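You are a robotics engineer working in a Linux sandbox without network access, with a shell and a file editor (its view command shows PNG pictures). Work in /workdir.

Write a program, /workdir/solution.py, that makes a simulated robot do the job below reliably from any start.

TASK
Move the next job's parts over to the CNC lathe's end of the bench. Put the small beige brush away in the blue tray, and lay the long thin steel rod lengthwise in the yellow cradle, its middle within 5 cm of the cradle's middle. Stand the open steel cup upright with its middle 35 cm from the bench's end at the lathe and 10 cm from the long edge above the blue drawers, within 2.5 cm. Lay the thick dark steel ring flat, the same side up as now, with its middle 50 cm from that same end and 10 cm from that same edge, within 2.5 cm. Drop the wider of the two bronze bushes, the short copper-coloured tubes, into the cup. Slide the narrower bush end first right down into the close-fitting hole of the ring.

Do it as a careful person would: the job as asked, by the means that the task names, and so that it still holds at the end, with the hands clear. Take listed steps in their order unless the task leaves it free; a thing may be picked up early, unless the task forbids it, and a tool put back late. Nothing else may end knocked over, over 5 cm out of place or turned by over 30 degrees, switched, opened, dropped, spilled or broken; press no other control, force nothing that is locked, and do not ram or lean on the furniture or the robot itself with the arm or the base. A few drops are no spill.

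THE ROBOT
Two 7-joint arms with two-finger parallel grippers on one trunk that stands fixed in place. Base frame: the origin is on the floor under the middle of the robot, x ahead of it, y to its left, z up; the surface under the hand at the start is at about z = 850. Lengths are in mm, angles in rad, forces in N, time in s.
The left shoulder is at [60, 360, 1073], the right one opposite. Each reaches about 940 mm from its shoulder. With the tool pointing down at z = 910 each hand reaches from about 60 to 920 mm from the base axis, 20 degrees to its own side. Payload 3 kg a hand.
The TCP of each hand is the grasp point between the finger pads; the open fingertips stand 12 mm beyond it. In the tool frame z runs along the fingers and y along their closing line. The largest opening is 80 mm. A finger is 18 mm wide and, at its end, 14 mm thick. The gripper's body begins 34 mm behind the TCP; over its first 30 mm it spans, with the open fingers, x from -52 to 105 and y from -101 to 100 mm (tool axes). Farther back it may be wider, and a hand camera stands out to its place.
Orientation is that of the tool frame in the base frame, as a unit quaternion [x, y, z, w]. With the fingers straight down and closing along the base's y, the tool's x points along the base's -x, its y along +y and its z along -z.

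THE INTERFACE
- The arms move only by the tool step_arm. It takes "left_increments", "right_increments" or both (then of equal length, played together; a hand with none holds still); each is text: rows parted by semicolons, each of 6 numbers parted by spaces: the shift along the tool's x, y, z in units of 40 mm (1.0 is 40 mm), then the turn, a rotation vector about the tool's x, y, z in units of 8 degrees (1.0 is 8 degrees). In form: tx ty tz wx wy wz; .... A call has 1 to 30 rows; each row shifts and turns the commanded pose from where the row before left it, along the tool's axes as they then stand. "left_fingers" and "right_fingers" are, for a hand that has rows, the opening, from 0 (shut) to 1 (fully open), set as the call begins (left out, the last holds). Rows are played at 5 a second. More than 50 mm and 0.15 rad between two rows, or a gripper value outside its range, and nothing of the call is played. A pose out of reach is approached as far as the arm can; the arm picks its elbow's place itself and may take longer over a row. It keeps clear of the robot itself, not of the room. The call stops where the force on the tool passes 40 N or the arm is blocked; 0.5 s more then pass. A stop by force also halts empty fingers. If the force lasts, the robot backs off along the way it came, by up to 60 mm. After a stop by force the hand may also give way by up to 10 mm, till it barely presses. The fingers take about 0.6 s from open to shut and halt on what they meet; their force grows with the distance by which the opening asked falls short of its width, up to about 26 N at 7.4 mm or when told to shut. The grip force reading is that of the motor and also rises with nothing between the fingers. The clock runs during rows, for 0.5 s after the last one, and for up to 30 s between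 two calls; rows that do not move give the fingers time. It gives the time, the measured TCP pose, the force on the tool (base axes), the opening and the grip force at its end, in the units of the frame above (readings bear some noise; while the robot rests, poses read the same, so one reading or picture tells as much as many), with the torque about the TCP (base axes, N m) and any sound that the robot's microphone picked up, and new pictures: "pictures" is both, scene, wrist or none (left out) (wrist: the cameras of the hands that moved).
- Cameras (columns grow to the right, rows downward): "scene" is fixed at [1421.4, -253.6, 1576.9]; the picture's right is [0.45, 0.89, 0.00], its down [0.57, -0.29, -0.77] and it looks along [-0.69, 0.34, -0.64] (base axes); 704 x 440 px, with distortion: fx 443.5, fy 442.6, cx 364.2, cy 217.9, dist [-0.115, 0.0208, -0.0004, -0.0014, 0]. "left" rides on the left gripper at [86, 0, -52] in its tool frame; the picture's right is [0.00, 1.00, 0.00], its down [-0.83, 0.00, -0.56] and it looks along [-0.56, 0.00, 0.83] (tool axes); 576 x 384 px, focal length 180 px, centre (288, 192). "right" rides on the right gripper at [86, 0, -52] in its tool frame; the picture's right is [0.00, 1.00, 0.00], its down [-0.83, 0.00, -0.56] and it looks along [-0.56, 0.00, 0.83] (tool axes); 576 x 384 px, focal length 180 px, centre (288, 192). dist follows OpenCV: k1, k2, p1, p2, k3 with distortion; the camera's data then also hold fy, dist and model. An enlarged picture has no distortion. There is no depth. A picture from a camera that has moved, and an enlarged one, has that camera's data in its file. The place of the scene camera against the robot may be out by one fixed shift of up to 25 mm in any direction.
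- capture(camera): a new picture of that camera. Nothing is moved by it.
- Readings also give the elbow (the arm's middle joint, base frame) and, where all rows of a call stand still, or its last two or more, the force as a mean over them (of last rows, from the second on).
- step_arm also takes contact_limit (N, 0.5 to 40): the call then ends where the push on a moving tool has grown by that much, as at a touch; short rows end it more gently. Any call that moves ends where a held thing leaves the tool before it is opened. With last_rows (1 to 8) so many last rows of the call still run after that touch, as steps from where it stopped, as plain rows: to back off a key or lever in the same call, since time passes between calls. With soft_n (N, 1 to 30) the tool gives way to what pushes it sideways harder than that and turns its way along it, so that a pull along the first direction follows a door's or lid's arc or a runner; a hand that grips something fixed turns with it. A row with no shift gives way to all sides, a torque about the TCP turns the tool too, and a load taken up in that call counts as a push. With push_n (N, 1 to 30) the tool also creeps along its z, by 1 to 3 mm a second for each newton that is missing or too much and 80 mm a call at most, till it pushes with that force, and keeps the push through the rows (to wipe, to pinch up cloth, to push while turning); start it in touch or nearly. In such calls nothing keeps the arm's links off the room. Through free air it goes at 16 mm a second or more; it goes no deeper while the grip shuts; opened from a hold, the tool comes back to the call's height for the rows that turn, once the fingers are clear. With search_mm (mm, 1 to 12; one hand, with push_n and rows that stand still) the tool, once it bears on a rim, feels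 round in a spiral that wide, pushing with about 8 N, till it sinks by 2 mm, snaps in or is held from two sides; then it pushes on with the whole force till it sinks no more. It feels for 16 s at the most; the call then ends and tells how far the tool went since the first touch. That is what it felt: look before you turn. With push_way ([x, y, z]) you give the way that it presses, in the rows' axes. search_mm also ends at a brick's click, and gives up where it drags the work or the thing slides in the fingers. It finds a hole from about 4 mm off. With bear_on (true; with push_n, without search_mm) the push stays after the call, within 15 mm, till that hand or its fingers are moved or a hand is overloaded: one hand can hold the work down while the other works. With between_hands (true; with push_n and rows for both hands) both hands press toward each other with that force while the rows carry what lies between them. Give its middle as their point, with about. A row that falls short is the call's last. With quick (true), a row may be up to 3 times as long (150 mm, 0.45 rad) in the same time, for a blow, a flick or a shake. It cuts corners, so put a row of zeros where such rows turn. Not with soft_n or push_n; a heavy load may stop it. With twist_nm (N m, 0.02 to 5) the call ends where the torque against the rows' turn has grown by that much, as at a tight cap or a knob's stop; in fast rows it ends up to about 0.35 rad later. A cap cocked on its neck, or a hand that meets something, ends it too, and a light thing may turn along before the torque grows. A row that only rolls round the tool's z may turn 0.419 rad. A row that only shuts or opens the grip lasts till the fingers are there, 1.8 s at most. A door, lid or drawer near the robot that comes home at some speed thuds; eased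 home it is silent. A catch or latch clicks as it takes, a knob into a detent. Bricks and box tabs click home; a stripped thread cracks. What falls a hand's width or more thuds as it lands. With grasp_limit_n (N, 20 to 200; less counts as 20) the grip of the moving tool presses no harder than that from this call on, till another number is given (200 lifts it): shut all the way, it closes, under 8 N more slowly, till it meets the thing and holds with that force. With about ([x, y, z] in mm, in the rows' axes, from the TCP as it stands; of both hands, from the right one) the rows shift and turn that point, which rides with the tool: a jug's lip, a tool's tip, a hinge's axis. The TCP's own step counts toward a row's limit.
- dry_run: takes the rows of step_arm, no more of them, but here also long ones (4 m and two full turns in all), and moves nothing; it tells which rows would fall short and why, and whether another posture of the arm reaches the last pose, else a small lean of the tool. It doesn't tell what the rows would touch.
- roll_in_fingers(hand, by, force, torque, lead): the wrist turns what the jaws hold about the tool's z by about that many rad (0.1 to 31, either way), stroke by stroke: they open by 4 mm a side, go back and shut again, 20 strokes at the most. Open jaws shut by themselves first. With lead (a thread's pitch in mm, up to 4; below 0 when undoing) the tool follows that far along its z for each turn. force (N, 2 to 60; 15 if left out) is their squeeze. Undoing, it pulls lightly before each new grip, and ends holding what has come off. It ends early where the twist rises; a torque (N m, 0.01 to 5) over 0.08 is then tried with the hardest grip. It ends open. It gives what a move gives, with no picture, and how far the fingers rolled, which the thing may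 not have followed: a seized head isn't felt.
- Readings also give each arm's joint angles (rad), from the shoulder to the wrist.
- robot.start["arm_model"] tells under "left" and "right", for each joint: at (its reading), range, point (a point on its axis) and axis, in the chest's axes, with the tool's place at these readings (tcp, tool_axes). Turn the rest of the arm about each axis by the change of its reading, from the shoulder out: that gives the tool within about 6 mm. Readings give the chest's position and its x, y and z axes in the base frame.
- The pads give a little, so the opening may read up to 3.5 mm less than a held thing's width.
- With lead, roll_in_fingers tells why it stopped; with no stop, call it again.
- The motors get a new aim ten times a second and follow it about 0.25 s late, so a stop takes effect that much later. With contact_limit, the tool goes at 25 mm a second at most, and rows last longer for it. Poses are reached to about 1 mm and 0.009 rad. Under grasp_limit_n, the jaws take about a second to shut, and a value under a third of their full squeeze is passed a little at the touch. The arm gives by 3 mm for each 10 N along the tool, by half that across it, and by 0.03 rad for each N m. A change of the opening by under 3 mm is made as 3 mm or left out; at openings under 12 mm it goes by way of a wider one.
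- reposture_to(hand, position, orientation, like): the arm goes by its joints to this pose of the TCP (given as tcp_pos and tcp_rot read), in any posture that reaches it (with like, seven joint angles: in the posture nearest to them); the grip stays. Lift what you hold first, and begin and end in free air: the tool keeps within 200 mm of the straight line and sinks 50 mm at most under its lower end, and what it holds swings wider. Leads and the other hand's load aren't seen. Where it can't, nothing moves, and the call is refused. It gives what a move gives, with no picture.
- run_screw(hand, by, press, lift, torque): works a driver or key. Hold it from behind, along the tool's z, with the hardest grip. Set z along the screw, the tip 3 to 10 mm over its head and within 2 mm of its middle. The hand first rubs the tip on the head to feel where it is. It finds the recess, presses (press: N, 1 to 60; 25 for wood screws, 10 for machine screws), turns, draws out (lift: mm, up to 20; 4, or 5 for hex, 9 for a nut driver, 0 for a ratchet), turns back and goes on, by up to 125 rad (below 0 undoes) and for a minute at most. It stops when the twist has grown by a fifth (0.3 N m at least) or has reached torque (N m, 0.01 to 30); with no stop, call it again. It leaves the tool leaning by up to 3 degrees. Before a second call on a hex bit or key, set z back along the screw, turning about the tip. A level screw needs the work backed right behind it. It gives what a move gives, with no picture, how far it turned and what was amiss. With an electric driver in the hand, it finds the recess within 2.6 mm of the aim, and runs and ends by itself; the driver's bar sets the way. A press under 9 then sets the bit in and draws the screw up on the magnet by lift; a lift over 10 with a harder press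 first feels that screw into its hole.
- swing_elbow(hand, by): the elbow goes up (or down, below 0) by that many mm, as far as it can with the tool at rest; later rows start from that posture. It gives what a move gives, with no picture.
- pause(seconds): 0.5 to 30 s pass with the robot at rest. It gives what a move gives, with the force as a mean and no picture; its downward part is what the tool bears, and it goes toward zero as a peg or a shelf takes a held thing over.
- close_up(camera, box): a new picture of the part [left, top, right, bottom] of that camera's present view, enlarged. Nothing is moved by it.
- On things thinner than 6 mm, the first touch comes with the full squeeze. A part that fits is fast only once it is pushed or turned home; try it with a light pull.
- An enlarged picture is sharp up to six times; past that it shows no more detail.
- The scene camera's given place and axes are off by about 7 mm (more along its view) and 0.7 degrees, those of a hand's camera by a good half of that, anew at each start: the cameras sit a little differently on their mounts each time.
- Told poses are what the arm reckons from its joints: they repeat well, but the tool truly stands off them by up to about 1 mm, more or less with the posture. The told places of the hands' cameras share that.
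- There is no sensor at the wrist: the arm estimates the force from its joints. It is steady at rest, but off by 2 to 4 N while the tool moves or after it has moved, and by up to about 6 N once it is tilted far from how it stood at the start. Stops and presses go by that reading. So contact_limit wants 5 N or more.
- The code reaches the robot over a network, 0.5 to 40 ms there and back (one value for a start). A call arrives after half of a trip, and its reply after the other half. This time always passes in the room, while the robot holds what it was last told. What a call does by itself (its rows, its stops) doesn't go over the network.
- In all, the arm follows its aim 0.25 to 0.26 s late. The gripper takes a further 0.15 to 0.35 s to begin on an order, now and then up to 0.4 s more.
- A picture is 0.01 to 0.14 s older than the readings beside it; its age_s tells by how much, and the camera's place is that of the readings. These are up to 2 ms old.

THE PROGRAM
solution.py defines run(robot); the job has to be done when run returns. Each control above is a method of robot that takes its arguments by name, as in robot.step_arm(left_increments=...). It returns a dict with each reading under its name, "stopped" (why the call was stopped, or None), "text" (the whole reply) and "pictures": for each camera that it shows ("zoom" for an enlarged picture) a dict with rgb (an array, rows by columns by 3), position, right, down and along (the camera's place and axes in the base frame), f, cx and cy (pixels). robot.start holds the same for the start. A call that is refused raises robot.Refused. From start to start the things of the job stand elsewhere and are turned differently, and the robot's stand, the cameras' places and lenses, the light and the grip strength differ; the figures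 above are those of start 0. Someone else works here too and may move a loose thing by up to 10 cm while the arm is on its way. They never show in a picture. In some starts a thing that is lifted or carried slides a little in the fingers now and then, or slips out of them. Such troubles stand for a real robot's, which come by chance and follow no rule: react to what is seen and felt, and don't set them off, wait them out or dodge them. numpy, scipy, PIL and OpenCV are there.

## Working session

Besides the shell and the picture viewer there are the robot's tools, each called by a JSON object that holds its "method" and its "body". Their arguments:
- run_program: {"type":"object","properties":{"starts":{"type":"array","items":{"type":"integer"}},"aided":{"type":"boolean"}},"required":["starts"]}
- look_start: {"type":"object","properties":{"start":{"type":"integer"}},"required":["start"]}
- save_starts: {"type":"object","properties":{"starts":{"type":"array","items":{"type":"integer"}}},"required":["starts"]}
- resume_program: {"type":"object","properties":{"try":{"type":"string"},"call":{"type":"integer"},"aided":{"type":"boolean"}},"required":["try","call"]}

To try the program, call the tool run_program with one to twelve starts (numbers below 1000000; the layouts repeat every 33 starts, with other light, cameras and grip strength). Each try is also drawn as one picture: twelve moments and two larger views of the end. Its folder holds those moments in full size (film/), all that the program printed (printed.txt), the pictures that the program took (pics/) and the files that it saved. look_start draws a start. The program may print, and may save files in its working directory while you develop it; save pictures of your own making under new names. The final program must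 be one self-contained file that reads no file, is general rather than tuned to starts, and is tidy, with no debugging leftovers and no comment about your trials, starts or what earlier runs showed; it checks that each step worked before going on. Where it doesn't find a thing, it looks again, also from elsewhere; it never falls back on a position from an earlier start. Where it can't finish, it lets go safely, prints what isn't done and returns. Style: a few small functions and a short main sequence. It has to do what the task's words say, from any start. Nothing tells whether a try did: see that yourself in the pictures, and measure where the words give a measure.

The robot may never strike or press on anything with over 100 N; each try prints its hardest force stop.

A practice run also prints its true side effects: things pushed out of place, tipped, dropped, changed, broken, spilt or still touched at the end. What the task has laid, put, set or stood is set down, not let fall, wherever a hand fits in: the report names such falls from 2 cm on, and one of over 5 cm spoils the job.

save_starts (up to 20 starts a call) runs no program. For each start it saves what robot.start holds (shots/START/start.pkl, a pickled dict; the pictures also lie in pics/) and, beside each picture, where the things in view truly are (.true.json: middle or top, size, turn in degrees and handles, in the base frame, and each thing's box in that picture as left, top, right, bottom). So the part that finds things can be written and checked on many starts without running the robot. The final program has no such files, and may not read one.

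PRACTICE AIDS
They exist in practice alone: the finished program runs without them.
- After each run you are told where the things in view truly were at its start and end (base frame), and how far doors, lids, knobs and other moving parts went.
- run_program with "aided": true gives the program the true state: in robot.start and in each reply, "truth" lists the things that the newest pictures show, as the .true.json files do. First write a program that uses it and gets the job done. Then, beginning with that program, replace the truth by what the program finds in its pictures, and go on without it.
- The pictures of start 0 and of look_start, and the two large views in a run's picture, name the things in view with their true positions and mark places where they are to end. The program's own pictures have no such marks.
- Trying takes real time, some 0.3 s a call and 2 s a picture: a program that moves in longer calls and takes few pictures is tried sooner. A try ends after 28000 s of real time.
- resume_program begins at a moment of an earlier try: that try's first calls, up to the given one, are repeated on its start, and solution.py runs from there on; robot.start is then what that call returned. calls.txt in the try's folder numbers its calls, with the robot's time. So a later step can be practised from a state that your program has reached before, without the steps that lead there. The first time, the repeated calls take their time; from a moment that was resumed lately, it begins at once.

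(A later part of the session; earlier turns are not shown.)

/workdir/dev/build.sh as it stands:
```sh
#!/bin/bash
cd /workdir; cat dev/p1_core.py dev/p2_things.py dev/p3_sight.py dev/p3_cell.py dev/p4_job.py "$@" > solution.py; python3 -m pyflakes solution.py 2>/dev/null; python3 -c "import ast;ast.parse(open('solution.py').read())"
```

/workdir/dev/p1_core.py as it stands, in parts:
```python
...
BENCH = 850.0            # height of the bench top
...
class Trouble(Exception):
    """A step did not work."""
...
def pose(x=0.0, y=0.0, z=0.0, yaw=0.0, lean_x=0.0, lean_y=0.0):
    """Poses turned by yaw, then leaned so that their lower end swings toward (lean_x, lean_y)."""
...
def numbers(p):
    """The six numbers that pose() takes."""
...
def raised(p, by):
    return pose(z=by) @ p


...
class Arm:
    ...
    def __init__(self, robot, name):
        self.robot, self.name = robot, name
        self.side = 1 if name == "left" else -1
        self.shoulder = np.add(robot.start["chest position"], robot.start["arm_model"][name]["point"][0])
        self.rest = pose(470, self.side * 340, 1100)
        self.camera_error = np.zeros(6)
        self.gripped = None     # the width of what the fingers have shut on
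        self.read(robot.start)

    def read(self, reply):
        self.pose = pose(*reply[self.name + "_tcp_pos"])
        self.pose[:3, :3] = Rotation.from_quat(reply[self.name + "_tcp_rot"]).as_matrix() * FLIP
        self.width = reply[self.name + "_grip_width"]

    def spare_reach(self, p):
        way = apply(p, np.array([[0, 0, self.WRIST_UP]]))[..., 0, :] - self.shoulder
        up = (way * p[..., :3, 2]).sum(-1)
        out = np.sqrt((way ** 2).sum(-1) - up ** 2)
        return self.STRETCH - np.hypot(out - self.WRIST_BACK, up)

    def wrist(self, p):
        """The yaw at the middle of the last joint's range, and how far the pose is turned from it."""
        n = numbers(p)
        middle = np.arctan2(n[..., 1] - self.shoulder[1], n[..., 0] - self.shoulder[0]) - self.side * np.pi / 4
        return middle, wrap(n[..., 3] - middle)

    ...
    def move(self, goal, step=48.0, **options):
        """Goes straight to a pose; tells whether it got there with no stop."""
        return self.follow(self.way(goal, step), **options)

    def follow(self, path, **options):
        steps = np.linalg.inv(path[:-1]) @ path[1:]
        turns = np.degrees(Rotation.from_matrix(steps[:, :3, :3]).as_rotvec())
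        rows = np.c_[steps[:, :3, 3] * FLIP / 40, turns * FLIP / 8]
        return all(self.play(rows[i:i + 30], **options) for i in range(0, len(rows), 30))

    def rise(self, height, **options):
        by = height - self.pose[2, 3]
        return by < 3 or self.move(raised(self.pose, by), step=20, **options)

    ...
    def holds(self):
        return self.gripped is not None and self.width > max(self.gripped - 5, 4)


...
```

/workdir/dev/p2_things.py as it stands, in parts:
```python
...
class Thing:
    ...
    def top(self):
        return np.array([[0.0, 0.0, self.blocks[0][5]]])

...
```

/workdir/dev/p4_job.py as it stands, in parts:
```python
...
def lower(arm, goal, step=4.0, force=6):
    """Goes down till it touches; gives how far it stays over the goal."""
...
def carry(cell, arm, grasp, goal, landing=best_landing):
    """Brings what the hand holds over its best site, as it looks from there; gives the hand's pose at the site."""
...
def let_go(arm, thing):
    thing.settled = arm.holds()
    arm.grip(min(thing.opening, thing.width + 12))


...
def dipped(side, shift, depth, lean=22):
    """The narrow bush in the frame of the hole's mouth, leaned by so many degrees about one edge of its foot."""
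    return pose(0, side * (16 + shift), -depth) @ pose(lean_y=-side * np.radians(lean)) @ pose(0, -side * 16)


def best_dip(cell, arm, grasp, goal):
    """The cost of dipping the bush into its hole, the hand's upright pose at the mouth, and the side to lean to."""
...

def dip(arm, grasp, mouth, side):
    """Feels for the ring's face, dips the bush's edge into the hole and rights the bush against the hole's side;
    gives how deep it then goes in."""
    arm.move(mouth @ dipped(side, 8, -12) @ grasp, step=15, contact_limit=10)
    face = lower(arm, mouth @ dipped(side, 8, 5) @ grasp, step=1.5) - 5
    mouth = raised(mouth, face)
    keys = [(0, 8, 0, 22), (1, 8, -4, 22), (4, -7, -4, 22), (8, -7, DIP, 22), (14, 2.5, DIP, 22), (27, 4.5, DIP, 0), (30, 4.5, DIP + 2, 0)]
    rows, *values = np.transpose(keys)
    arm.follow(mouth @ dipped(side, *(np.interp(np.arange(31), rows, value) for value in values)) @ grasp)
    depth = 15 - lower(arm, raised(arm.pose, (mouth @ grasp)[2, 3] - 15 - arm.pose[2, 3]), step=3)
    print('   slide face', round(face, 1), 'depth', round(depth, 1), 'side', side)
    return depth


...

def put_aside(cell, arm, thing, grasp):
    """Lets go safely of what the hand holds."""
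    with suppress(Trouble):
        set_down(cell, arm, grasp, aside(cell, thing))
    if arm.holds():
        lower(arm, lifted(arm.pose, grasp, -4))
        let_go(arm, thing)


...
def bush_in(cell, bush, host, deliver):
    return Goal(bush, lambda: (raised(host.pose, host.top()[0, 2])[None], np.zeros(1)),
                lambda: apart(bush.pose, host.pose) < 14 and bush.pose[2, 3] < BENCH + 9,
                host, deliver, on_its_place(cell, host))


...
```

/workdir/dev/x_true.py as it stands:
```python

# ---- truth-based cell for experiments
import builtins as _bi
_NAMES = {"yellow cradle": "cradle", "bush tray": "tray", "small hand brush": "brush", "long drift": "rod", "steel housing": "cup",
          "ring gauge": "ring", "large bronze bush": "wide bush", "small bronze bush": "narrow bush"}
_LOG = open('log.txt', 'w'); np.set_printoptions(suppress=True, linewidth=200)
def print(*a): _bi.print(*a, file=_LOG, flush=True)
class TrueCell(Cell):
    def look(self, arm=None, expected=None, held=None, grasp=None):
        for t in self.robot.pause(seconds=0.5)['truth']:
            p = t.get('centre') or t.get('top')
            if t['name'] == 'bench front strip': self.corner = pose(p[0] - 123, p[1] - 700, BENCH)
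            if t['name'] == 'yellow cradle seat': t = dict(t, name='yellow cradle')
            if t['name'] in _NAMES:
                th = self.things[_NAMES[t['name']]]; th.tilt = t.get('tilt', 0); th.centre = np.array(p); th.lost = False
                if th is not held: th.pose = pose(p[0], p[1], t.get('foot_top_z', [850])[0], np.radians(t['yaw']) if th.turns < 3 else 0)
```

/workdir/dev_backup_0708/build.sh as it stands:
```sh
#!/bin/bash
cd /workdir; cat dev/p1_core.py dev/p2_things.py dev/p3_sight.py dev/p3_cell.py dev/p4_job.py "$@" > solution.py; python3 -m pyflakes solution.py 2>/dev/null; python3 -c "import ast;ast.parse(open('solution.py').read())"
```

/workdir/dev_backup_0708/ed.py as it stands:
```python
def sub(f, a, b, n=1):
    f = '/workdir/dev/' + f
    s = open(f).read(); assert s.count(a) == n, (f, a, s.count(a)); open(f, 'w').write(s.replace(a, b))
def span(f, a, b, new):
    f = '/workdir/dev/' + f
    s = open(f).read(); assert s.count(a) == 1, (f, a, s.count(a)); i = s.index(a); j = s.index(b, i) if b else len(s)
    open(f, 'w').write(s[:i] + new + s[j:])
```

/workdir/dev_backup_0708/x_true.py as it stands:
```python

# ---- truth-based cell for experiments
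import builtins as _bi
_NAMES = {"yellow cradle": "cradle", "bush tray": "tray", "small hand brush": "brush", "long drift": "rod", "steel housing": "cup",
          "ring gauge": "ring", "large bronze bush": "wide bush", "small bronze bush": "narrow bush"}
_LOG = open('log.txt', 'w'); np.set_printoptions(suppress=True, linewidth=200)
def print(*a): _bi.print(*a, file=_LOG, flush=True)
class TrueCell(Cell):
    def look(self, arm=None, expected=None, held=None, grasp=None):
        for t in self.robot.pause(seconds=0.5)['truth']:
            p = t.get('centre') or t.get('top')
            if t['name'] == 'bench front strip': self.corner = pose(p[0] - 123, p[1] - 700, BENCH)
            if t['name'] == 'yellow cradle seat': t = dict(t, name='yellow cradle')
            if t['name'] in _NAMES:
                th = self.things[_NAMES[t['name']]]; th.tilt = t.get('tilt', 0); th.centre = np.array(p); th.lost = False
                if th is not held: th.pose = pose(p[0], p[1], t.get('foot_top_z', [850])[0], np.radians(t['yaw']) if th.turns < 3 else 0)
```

```bash
cd /workdir && for s in 68 69 70 74 76 77; do echo == $s; grep "slide\|press\|^R\|Trying\|end\|trouble" runs/016_start$s/log.txt | tr -d '\n' | sed 's/moved [0-9]*/&\n/g; s/   slide //g; s/   press/ p/g; s/Trying again, as the narrow bush//g' | cut -c1-170; done
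```

```text
== 68
face -0.1 depth 14.3 side -1 p 0.4R 2.2 l [2.2 1.2] z 867.0 tilt 0 moved 4
face -0.4 depth 14.8 side 1 p 0.3R 3.2 r [-1.   0.4] z 867.0 tilt 0 moved 5
face 0.1 depth 14.9 side 1 p 0.3R 4.0 r [-0.5  0.6] z 867.0 tilt 0 moved 6
face 0.6 depth 15.6 side 1 p 0.2R 2.2 r [ 1.5 -0.8] z 867.0 tilt 0 moved 6
face 0.3 depth 14.4 side 1 p 0.5R 3.2 r [0.2 0.3] z 867.0 tilt 0 moved 6
face 0.4 depth 14.7 side 1 p 0.4R 4.0 r [-1.1  1. ] z 867.0 tilt 0 moved 6
face -0.0 depth 0.1 side -1 does not go in.R 2.2 l [-1.9  1.9] z 867.0 tilt 0 moved 2
face -0.5 depth 11.8 side -1 p 0.3R 3.2 l [ 0.2 -0.6] z 867.0 tilt 0 moved 6
face -0.6 depth 15.0 side -1 p 0.5R 4.0 l [-1.4  0.2] z 867.0 tilt 0 moved 5
face -0.0 depth 14.2 side 1 p 0.3R 2.2 r [-0.5 -0.3] z 867.0 tilt 0 moved 4
R 3.2 r [0.4 1.4] z 867.0 tilt 0 moved 0
face -0.1 depth 14.3 side -1 p 0.5R 4.0 l [-0.9  0.6] z 867.0 tilt 0 moved 4
== 69
face -0.0 depth 9.8 side 1 p 0.4R 2.2 l [-2.6  1.7] z 867.0 tilt 0 moved 9
face 0.1 depth 15.4 side 1 p 0.4R 3.2 l [ 0.  -0.5] z 867.0 tilt 0 moved 5
face 0.1 depth 14.7 side 1 p 0.4R 4.0 l [ 0.4 -2.1] z 867.0 tilt 0 moved 3
face 0.6 depth 10.6 side 1 p 0.4R 2.2 l [-2.4 -0.2] z 867.0 tilt 0 moved 6
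face 0.1 depth 14.8 side 1 p 0.4R 3.2 l [1.6 0.7] z 867.0 tilt 0 moved 6
face -0.1 depth 14.9 side 1 p 0.5R 4.0 l [-0.3 -0.7] z 867.0 tilt 0 moved 5
face -0.0 depth 15.0 side 1 p 0.4R 2.2 l [1.3 1.3] z 867.0 tilt 0 moved 7
face -0.2 depth 14.8 side 1 p 0.5R 3.2 l [0.2 2.6] z 867.0 tilt 0 moved 8
face 0.3 depth 14.6 side 1 p 0.6R 4.0 l [ 0.2 -1. ] z 867.0 tilt 0 moved 4
face -0.1 depth 14.5 side 1 p 0.5R 2.2 l [ 0.  -0.6] z 867.0 tilt 0 moved 6
face 0.1 depth 14.8 side 1 p 0.6R 3.2 l [-0.9 -0.6] z 867.0 tilt 0 moved 5
face 0.3 depth 15.4 side 1 p 0.4R 4.0 l [ 1.3 -0.9] z 867.0 tilt 0 moved 4
== 70
face -0.4 depth 14.9 side 1 p -0.9R 2.2 l [-1.4  0.4] z 867.0 tilt 0 moved 7
face -0.0 depth 14.8 side 1 p -0.8R 3.2 l [-1.8 -1.3] z 867.0 tilt 0 moved 4
face -1.2 depth 14.7 side 1 p -0.7R 4.0 l [-3.7 -1.7] z 867.0 tilt 0 moved 3
face -1.0 depth -0.2 side 1 does not go in.R 2.2 l [1.9 0.7] z 867.0 tilt 0 moved 5
face -0.3 depth 15.2 side 1 p -1.1R 3.2 l [-0.6  1.2] z 867.0 tilt 0 moved 7
face -0.7 depth 11.7 side 1 p -0.7R 4.0 l [-0.5 -1.1] z 867.0 tilt 0 moved 4
face -0.3 depth 16.1 side 1 p -0.8R 2.2 l [-0.8 -0.8] z 867.0 tilt 0 moved 4
face -0.5 depth 18.2 side 1 p -0.8R 3.2 l [0.8 2.2] z 867.0 tilt 0 moved 8
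face 0.1 depth 14.7 side 1 p -0.8R 4.0 l [0.6 0.8] z 867.0 tilt 0 moved 6
face -0.6 depth 15.0 side 1 p -0.6R 2.2 l [-1.1 -0.6] z 867.0 tilt 0 moved 4
face -0.0 depth 14.9 side 1 p -0.7R 3.2 l [-0.4 -0.3] z 867.0 tilt 0 moved 5
face -0.2 depth 16.8 side 1 p -0.7R 4.0 l [-1.3 -0.5] z 867.0 tilt 0 moved 3
== 74
face -0.4 depth 14.4 side 1 p -0.5R 2.2 l [-0.2  1.3] z 867.0 tilt 0 moved 6
face 0.5 depth 9.4 side 1 p -0.7R 3.2 l [ 0.7 -3.6] z 867.0 tilt 0 moved 2
face 0.1 depth 14.5 side 1 p -0.5R 4.0 l [ 2.1 -0.8] z 867.0 tilt 0 moved 6
face 0.8 depth 14.1 side 1 p -0.5R 2.2 l [ 1.  -1.9] z 867.0 tilt 0 moved 3
face -0.0 depth 13.4 side 1 p -0.8R 3.2 l [ 1.4 -0.6] z 867.0 tilt 0 moved 5
face -0.4 depth 15.3 side 1 p -0.5R 4.0 l [-1.9  0.2] z 867.0 tilt 0 moved 6
face -0.1 depth 15.2 side 1 p -0.5R 2.2 l [0.1 0.5] z 867.0 tilt 0 moved 6
face -0.1 depth 15.1 side 1 p -0.7R 3.2 l [ 1.1 -0.4] z 867.0 tilt 0 moved 4
face -0.8 depth 15.1 side 1 p -0.6R 4.0 l [ 2.5 -1.7] z 867.0 tilt 0 moved 5
face 0.3 depth -0.4 side 1 does not go in.R 2.2 l [ 2.8 -2. ] z 867.0 tilt 0 moved 3
face -0.4 depth 15.3 side 1 p -0.6R 3.2 l [ 1.3 -0.8] z 867.0 tilt 0 moved 4
face 0.7 depth 3.5 side 1 p -0.4R 4.0 l [ 1.8 -0.7] z 867.0 tilt 0 moved 4
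== 76
face -0.3 depth 0.6 side -1 does not go in.R 2.2 l [-3.  -0.2] z 867.0 tilt 0 moved 7
face -0.4 depth 15.2 side -1 p 0.1R 3.2 l [0.5 0.6] z 867.0 tilt 0 moved 4
face -0.3 depth 14.7 side -1 p -0.1R 4.0 l [-0.3  0.7] z 867.0 tilt 0 moved 4
face -0.5 depth 15.1 side -1 p 0.2R 2.2 l [2.1 2.5] z 867.0 tilt 0 moved 4
face -0.2 depth 15.3 side -1 p 0.1R 3.2 l [ 1.  -0.4] z 867.0 tilt 0 moved 5
face -0.3 depth 3.4 side -1 p 0.3R 4.0 l [ 1.8 -0.1] z 867.0 tilt 0 moved 5
face 0.6 depth 15.7 side -1 p 0.3R 2.2 l [-0.4  2.8] z 867.0 tilt 0 moved 3
face -0.2 depth 14.7 side 1 p 0.3R 3.2 r [-0.9 -2.1] z 867.0 tilt 0 moved 4
face -0.4 depth 15.2 side -1 p 0.3R 4.0 l [ 0.5 -0.3] z 867.0 tilt 0 moved 6
face -0.6 depth 15.2 side -1 p 0.1R 2.2 l [ 1.5 -0.4] z 867.0 tilt 0 moved 6
 was lost on the way.face -5.0 depth 2.8 side -1 p 26.8 p 26.4 p 26.6 p 23.6 does not go right down.R 3.2 l [2.1 1.6] z 888.0 tilt 65 moved 4
end 65
== 77
face 13.3 depth 14.2 side -1 p 24.5 p 24.4 p 24.3 p 24.9 does not go right down.R 2.2 l [ 0.7 -0. ] z 888.0 tilt 46 moved 0
end 46
```

```bash
cd /workdir && cut -c1-170 runs/016_start77/log.txt; sed -n 1,22p runs/016_start77/calls.txt | cut -c1-260; echo; tail -12 runs/016_start76/log.txt | cut -c1-170; tail -50 runs/016_start76/calls.txt | head -32 | cut -c1-200
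```

```text
narrow bush left direct [636.   132.   880.    -0.26  -0.    -0.  ] [ 0.  0. 30.  0. -0. -0.]
   slide face 13.3 depth 14.2 side -1
   press 24.5
   press 24.4
   press 24.3
   press 24.9
Trying again, as the narrow bush does not go right down.
R 2.2 l [ 0.7 -0. ] z 888.0 tilt 46 moved 0
end 46
1 1.1 s pause
2 2.1 s pause
3 4.4 s step_arm
4 7.1 s step_arm
5 8.1 s pause
6 10.9 s step_arm
7 11.9 s pause
8 12.8 s step_arm
9 15.7 s step_arm
10 17.6 s step_arm
11 19.7 s step_arm
12 26.2 s step_arm
13 27.9 s step_arm
14 28.9 s pause
15 31.2 s step_arm
16 36.1 s step_arm
17 42.6 s step_arm
18 44.3 s step_arm
19 46.0 s step_arm
20 47.1 s step_arm
21 51.2 s step_arm
22 54.0 s step_arm

R 2.2 l [ 1.5 -0.4] z 867.0 tilt 0 moved 6
narrow bush left relay [559.    41.   891.5   -0.78  -0.     0.  ] [ 0.   0.  41.5  0.  -0.  -0. ]
Trying again, as the narrow bush was lost on the way.
narrow bush left direct [564.    44.   891.    -0.52  -0.    -0.  ] [ 0.  0. 30.  0. -0. -0.]
   slide face -5.0 depth 2.8 side -1
   press 26.8
   press 26.4
   press 26.6
   press 23.6
Trying again, as the narrow bush does not go right down.
R 3.2 l [2.1 1.6] z 888.0 tilt 65 moved 4
end 65
382 803.5 s pause
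383 805.8 s step_arm
384 809.3 s step_arm
385 810.3 s pause
386 812.6 s step_arm
387 813.6 s pause
388 814.6 s step_arm
389 817.5 s step_arm
390 819.2 s step_arm
391 820.8 s step_arm
392 821.2 s step_arm
393 822.7 s step_arm
394 824.6 s step_arm
395 825.6 s pause
396 827.8 s step_arm
397 828.8 s pause
398 831.1 s step_arm
399 832.1 s pause
400 833.1 s step_arm
401 835.8 s step_arm
402 837.6 s step_arm
403 838.9 s step_arm
404 841.2 s step_arm
405 842.2 s pause
406 844.4 s step_arm
407 848.5 s step_arm
408 855.0 s step_arm
409 856.2 s step_arm
410 857.8 s step_arm
411 859.1 s step_arm
412 863.2 s step_arm
413 865.7 s step_arm
```

```bash
cd /workdir && cat > dev/x_probe.py <<'E'

def run(robot):
    cell = TrueCell(robot); arm = cell.left; bush, ring = cell.things['narrow bush'], cell.things['ring']; cell.look(held=bush); bush.pose = pose(636, 132, 850)
    arm.gripped = arm.width; grasp = pose(z=30); goal = bush_in(cell, bush, ring, slide_in)
    cost, hand, side = best_dip(cell, arm, grasp, goal); mouth = hand @ np.linalg.inv(grasp)
    play = arm.play
    def spy(rows, opening=None, **o):
        o[arm.name + "_increments"] = ";".join(" ".join(f"{v:.5f}" for v in row) for row in rows)
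        r = robot.step_arm(**o); arm.read(r); print(r['text'][:900]); return not r['stopped']
    arm.play = spy
    for d in (-12, -4):
        g = mouth @ dipped(side, 8, d) @ grasp
        print('cost', cost, 'goal', numbers(g).round(2), 'spare', arm.spare_reach(g), 'wrist', arm.wrist(g))
        arm.move(g, step=5, contact_limit=10); print('got', numbers(arm.pose).round(2))
    print({k: v for k, v in robot.start['arm_model']['left'].items() if k == 'range'})
E
dev/build.sh dev/x_true.py dev/x_probe.py
```

```text
(no output)
```

{"method": "resume_program", "body": {"try": "016_start77", "call": 14, "aided": true}}

```text
start 77: the program ran to its end; ended at 34 s after 3 calls; force stops 0; side effects: bush is still touched; picture: runs/017_start77/film.png
truly, at the start (base frame, mm): small hand brush middle [790.0, -200.0, 877.0], turned 0.0 degrees; bush tray top [940.0, 254.0, 854.0], turned 127.0 degrees; long drift middle [709.0, 402.0, 858.0], turned -179.0 degrees; yellow cradle seat top [790.0, -200.0, 877.0], turned -90.0 degrees; steel housing middle [564.0, 167.0, 880.0], turned 93.0 degrees; bench front strip top [645.0, 100.0, 850.0], turned -90.0 degrees; ring gauge middle [584.0, -128.0, 862.0], turned 90.0 degrees; large bronze bush middle [692.0, 222.0, 867.0], turned 50.0 degrees; small bronze bush middle [636.0, 132.0, 867.0], turned -5.0 degrees; ring gauge bore top [584.0, -128.0, 850.0], turned 90.0 degrees; yellow cradle middle [790.0, -200.0, 881.0], turned -90.0 degrees; work light switch middle [610.0, -607.0, 1208.0], turned to 30.0 degrees (shut -30.0, open 30.0); speed dial middle [750.0, -607.0, 1208.0], turned to 0.0 degrees (shut -50.0, open 50.0); turret index button middle [600.0, -612.0, 1078.0], slid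 to -0.0 (shut 0.0, open 4.0); chuck button middle [700.0, -612.0, 1078.0], slid to -0.0 (shut 0.0, open 4.0); lathe emergency stop middle [440.0, -595.0, 1205.0], slid to 0.0 (shut 0.0, open 7.0)
truly, at the end (base frame, mm): small hand brush middle [790.0, -200.0, 877.0], turned 0.0 degrees; bush tray top [940.0, 254.0, 854.0], turned 127.0 degrees; long drift middle [709.0, 402.0, 858.0], turned -179.0 degrees; yellow cradle seat top [790.0, -200.0, 877.0], turned -90.0 degrees; steel housing middle [564.0, 167.0, 880.0], turned 93.0 degrees; bench front strip top [645.0, 100.0, 850.0], turned -90.0 degrees; ring gauge middle [584.0, -128.0, 862.0], turned 90.0 degrees; large bronze bush middle [692.0, 222.0, 867.0], turned 50.0 degrees; small bronze bush middle [574.0, -138.0, 913.0], turned -35.0 degrees; ring gauge bore top [584.0, -128.0, 850.0], turned 90.0 degrees; yellow cradle middle [790.0, -200.0, 881.0], turned -90.0 degrees; right bench drawer middle [697.0, -217.0, 734.0], slid to 0.0 (shut 0.0, open 400.0); spindle jog button middle [500.0, -612.0, 1078.0], slid to -0.0 (shut 0.0, open 4.0); lathe emergency stop middle [440.0, -595.0, 1205.0], slid to 0.0 (shut 0.0, open 7.0); lube button middle [400.0, -612.0, 1078.0], slid to -0.0 (shut 0.0, open 4.0); turret index button middle [600.0, -612.0, 1078.0], slid to -0.0 (shut 0.0, open 4.0)
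truly, parts that move: work light switch turns from -30 (shut) to 30 (open) degrees: 30 at the start, 30 to 30 on the way, 30 at the end; speed dial turns from -50 (shut) to 50 (open) degrees: 0 at the start, 0 to 0 on the way, 0 at the end; turret index button slides from 0 (shut) to 4 (open) mm: -0 at the start, -0 to -0 on the way, -0 at the end; chuck button slides from 0 (shut) to 4 (open) mm: -0 at the start, -0 to -0 on the way, -0 at the end; lathe emergency stop slides from 0 (shut) to 7 (open) mm: 0 at the start, 0 to 0 on the way, 0 at the end; spindle jog button slides from 0 (shut) to 4 (open) mm: -0 at the start, -0 to -0 on the way, -0 at the end; lube button slides from 0 (shut) to 4 (open) mm: -0 at the start, -0 to -0 on the way, -0 at the end; left bench drawer slides from 0 (shut) to 400 (open) mm: 0 at the start, 0 to 0 on the way, 0 at the end
```

```bash
cd /workdir && cat runs/017_start77/log.txt | cut -c1-330
```

```text
cost 0.0033757703046517927 goal [ 569.57 -142.43  920.81   -0.79    0.27    0.27] spare 86.25246766008206 wrist (np.float64(-1.5637357341795144), np.float64(0.7783375707820657))
t: 33.1
left_tcp_pos: [571.1, -141.4, 923.6]
left_tcp_rot: [0.375, 0.91, 0.164, 0.065]
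left_ft_force: [0.1, 0.6, -0.8]
left_moment: [-0.18, 0.02, -0.12]
left_grip_width: 31.4
left_gripper_force: 30.2
left_joint angles: [0.723, 0.703, 0.173, 1.435, -0.527, 1.105, 0.339]
left_elbow: [250.0, 172.9, 1262.0]
right_tcp_pos: [469.7, -339.6, 1099.6]
right_tcp_rot: [0.0, 1.0, 0.0, 0.0]
right_ft_force: [1.3, 0.4, -1.2]
right_moment: [0.13, 0.12, 0.12]
right_grip_width: 79.9
right_gripper_force: 0.1
right_joint angles: [0.073, -0.443, -0.021, 2.449, -0.01, 1.136, 0.059]
right_elbow: [-1.1, -365.8, 1393.9]
left joints allow a turn about the tool's z of: [0.349, -1.745]
chest position: [0.0, -0.0, 1073.0]
chest axes: [[1.0, 0.0, 0.0], [0.0, 1.0, 0.0], [0.0, 0.0, 1.0]]
got [ 571.1  -141.4   923.6    -0.78    0.25    0.26]
cost 0.0033757703046517927 goal [ 569.57 -142.43  912.81   -0.79    0.27    0.27] spare 86.73573751861852 wrist (np.float64(-1.5637357341795144), np.float64(0.7783375707820657))
t: 34.2
left_tcp_pos: [571.1, -141.3, 923.4]
left_tcp_rot: [0.375, 0.91, 0.164, 0.065]
left_ft_force: [0.2, 0.6, -0.9]
left_moment: [-0.17, 0.02, -0.12]
left_grip_width: 31.4
left_gripper_force: 30.6
left_joint angles: [0.723, 0.703, 0.173, 1.435, -0.527, 1.105, 0.339]
left_elbow: [250.0, 172.9, 1262.0]
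left hand out of reach, approached as far as the arm can: row 3 (row 3: the arm would meet the other arm; short by 3.0 mm and 0.017 rad)
right_tcp_pos: [469.7, -339.6, 1099.5]
right_tcp_rot: [0.0, 1.0, 0.0, 0.0]
right_ft_force: [1.3, 0.5, -1.3]
right_moment: [0.12, 0.12, 0.13]
right_grip_width: 79.9
right_gripper_force: 0.0
right_joint angles: [0.073, -0.443, -0.021, 2.449, -0.01, 1.136, 0.059]
right_elbow: [0.2, -366.1, 1394.1]
left joints allow a turn about the tool's z of: [0.349, -1.745]
chest position: [0.0, -0.0, 1073.0]
chest axes: [[1.0, 0.0, 0.0], [0.0, 1.0, 0.0], [0.0, 0.0, 1.0]
got [ 571.1  -141.3   923.4    -0.78    0.25    0.26]
{'range': [[-2.86234, 2.86234], [-1.72788, 1.72788], [-2.86234, 2.86234], [0.10472, 3.03687], [-2.86234, 2.86234], [-0.57596, 3.12414], [-3.64774, 2.07694]]}
```

```bash
cd /workdir/dev && cat > e3.py <<'E'
from ed import *
sub('p1_core.py', "pose(470, self.side * 340, 1100)", "pose(340, self.side * 360, 1130)")
span('p4_job.py', 'def dip(', 'def put_aside(', '''def dip(arm, bush, grasp, mouth, side):
    """Feels for the ring's face, dips the bush's edge into the hole and rights the bush against the hole's side;
    gives how deep it then goes in."""
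    arm.move(mouth @ dipped(side, 8, -14) @ grasp, step=15, contact_limit=10)
    face = lower(arm, mouth @ dipped(side, 8, 6) @ grasp, step=1.5) - 6
    if not -4 < face < 9:
        bush.blocked.append(mouth @ dipped(side, 5, 0) @ grasp)
        raise Trouble("the ring's face is not felt")
    mouth = raised(mouth, face)
    rows, *keys = np.transpose([(0, 8, 0, 22), (1, 8, -4, 22), (4, -7, -4, 22), (8, -7, 3.4, 22), (14, 2.5, 3.4, 22),
                                (27, 4.5, 3.4, 0), (30, 4.5, 5.4, 0)])
    arm.follow(mouth @ dipped(side, *(np.interp(np.arange(31), rows, key) for key in keys)) @ grasp)
    depth = 15 - lower(arm, raised(arm.pose, (mouth @ grasp)[2, 3] - 15 - arm.pose[2, 3]), step=3)
    print('   slide face', round(face, 1), 'depth', round(depth, 1), 'side', side)
    return depth


def slide_in(cell, arm, grasp, goal):
    mouth = carry(cell, arm, grasp, goal, lambda *args: best_dip(*args)[1]) @ np.linalg.inv(grasp)
    cost, _, side = best_dip(cell, arm, grasp, goal)
    if not np.isfinite(cost) or dip(arm, goal.thing, grasp, mouth, side) < 1.7 and arm.holds():
        raise Trouble("the narrow bush does not go in")
    let_go(arm, goal.thing)
    press_home(arm, BENCH + goal.thing.top()[0, 2] + 12)
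    goal.thing.settled = True


def press_home(arm, height):
    """Presses on the bush with the fingertips, crosswise by turns, till the hand gets down to this height."""
    for force in (20, 20, 30, 30):
        x, y, _, yaw = numbers(arm.pose)[:4]
        hand = pose(x, y, height, yaw - np.sign(arm.wrist(arm.pose)[1]) * np.pi / 2)
        arm.rise(height + 32)
        arm.move(raised(hand, 32), opening=6)
        gap = lower(arm, raised(hand, -4), step=3, force=force) - 4
        print('   press', round(gap, 1))
        if gap < 2.5:
            return
        if gap > 24:
            break
    raise Trouble("the narrow bush does not go right down")


''')
E
python3 e3.py; ./build.sh dev/hooks.py; python3 replay.py "()" 2>&1 | tail -3
```

```text
    start=pickle.load(open('shots/0/start.pkl','rb'))
                      ~~~~^^^^^^^^^^^^^^^^^^^^^^^^^^
FileNotFoundError: [Errno 2] No such file or directory: 'shots/0/start.pkl'
```

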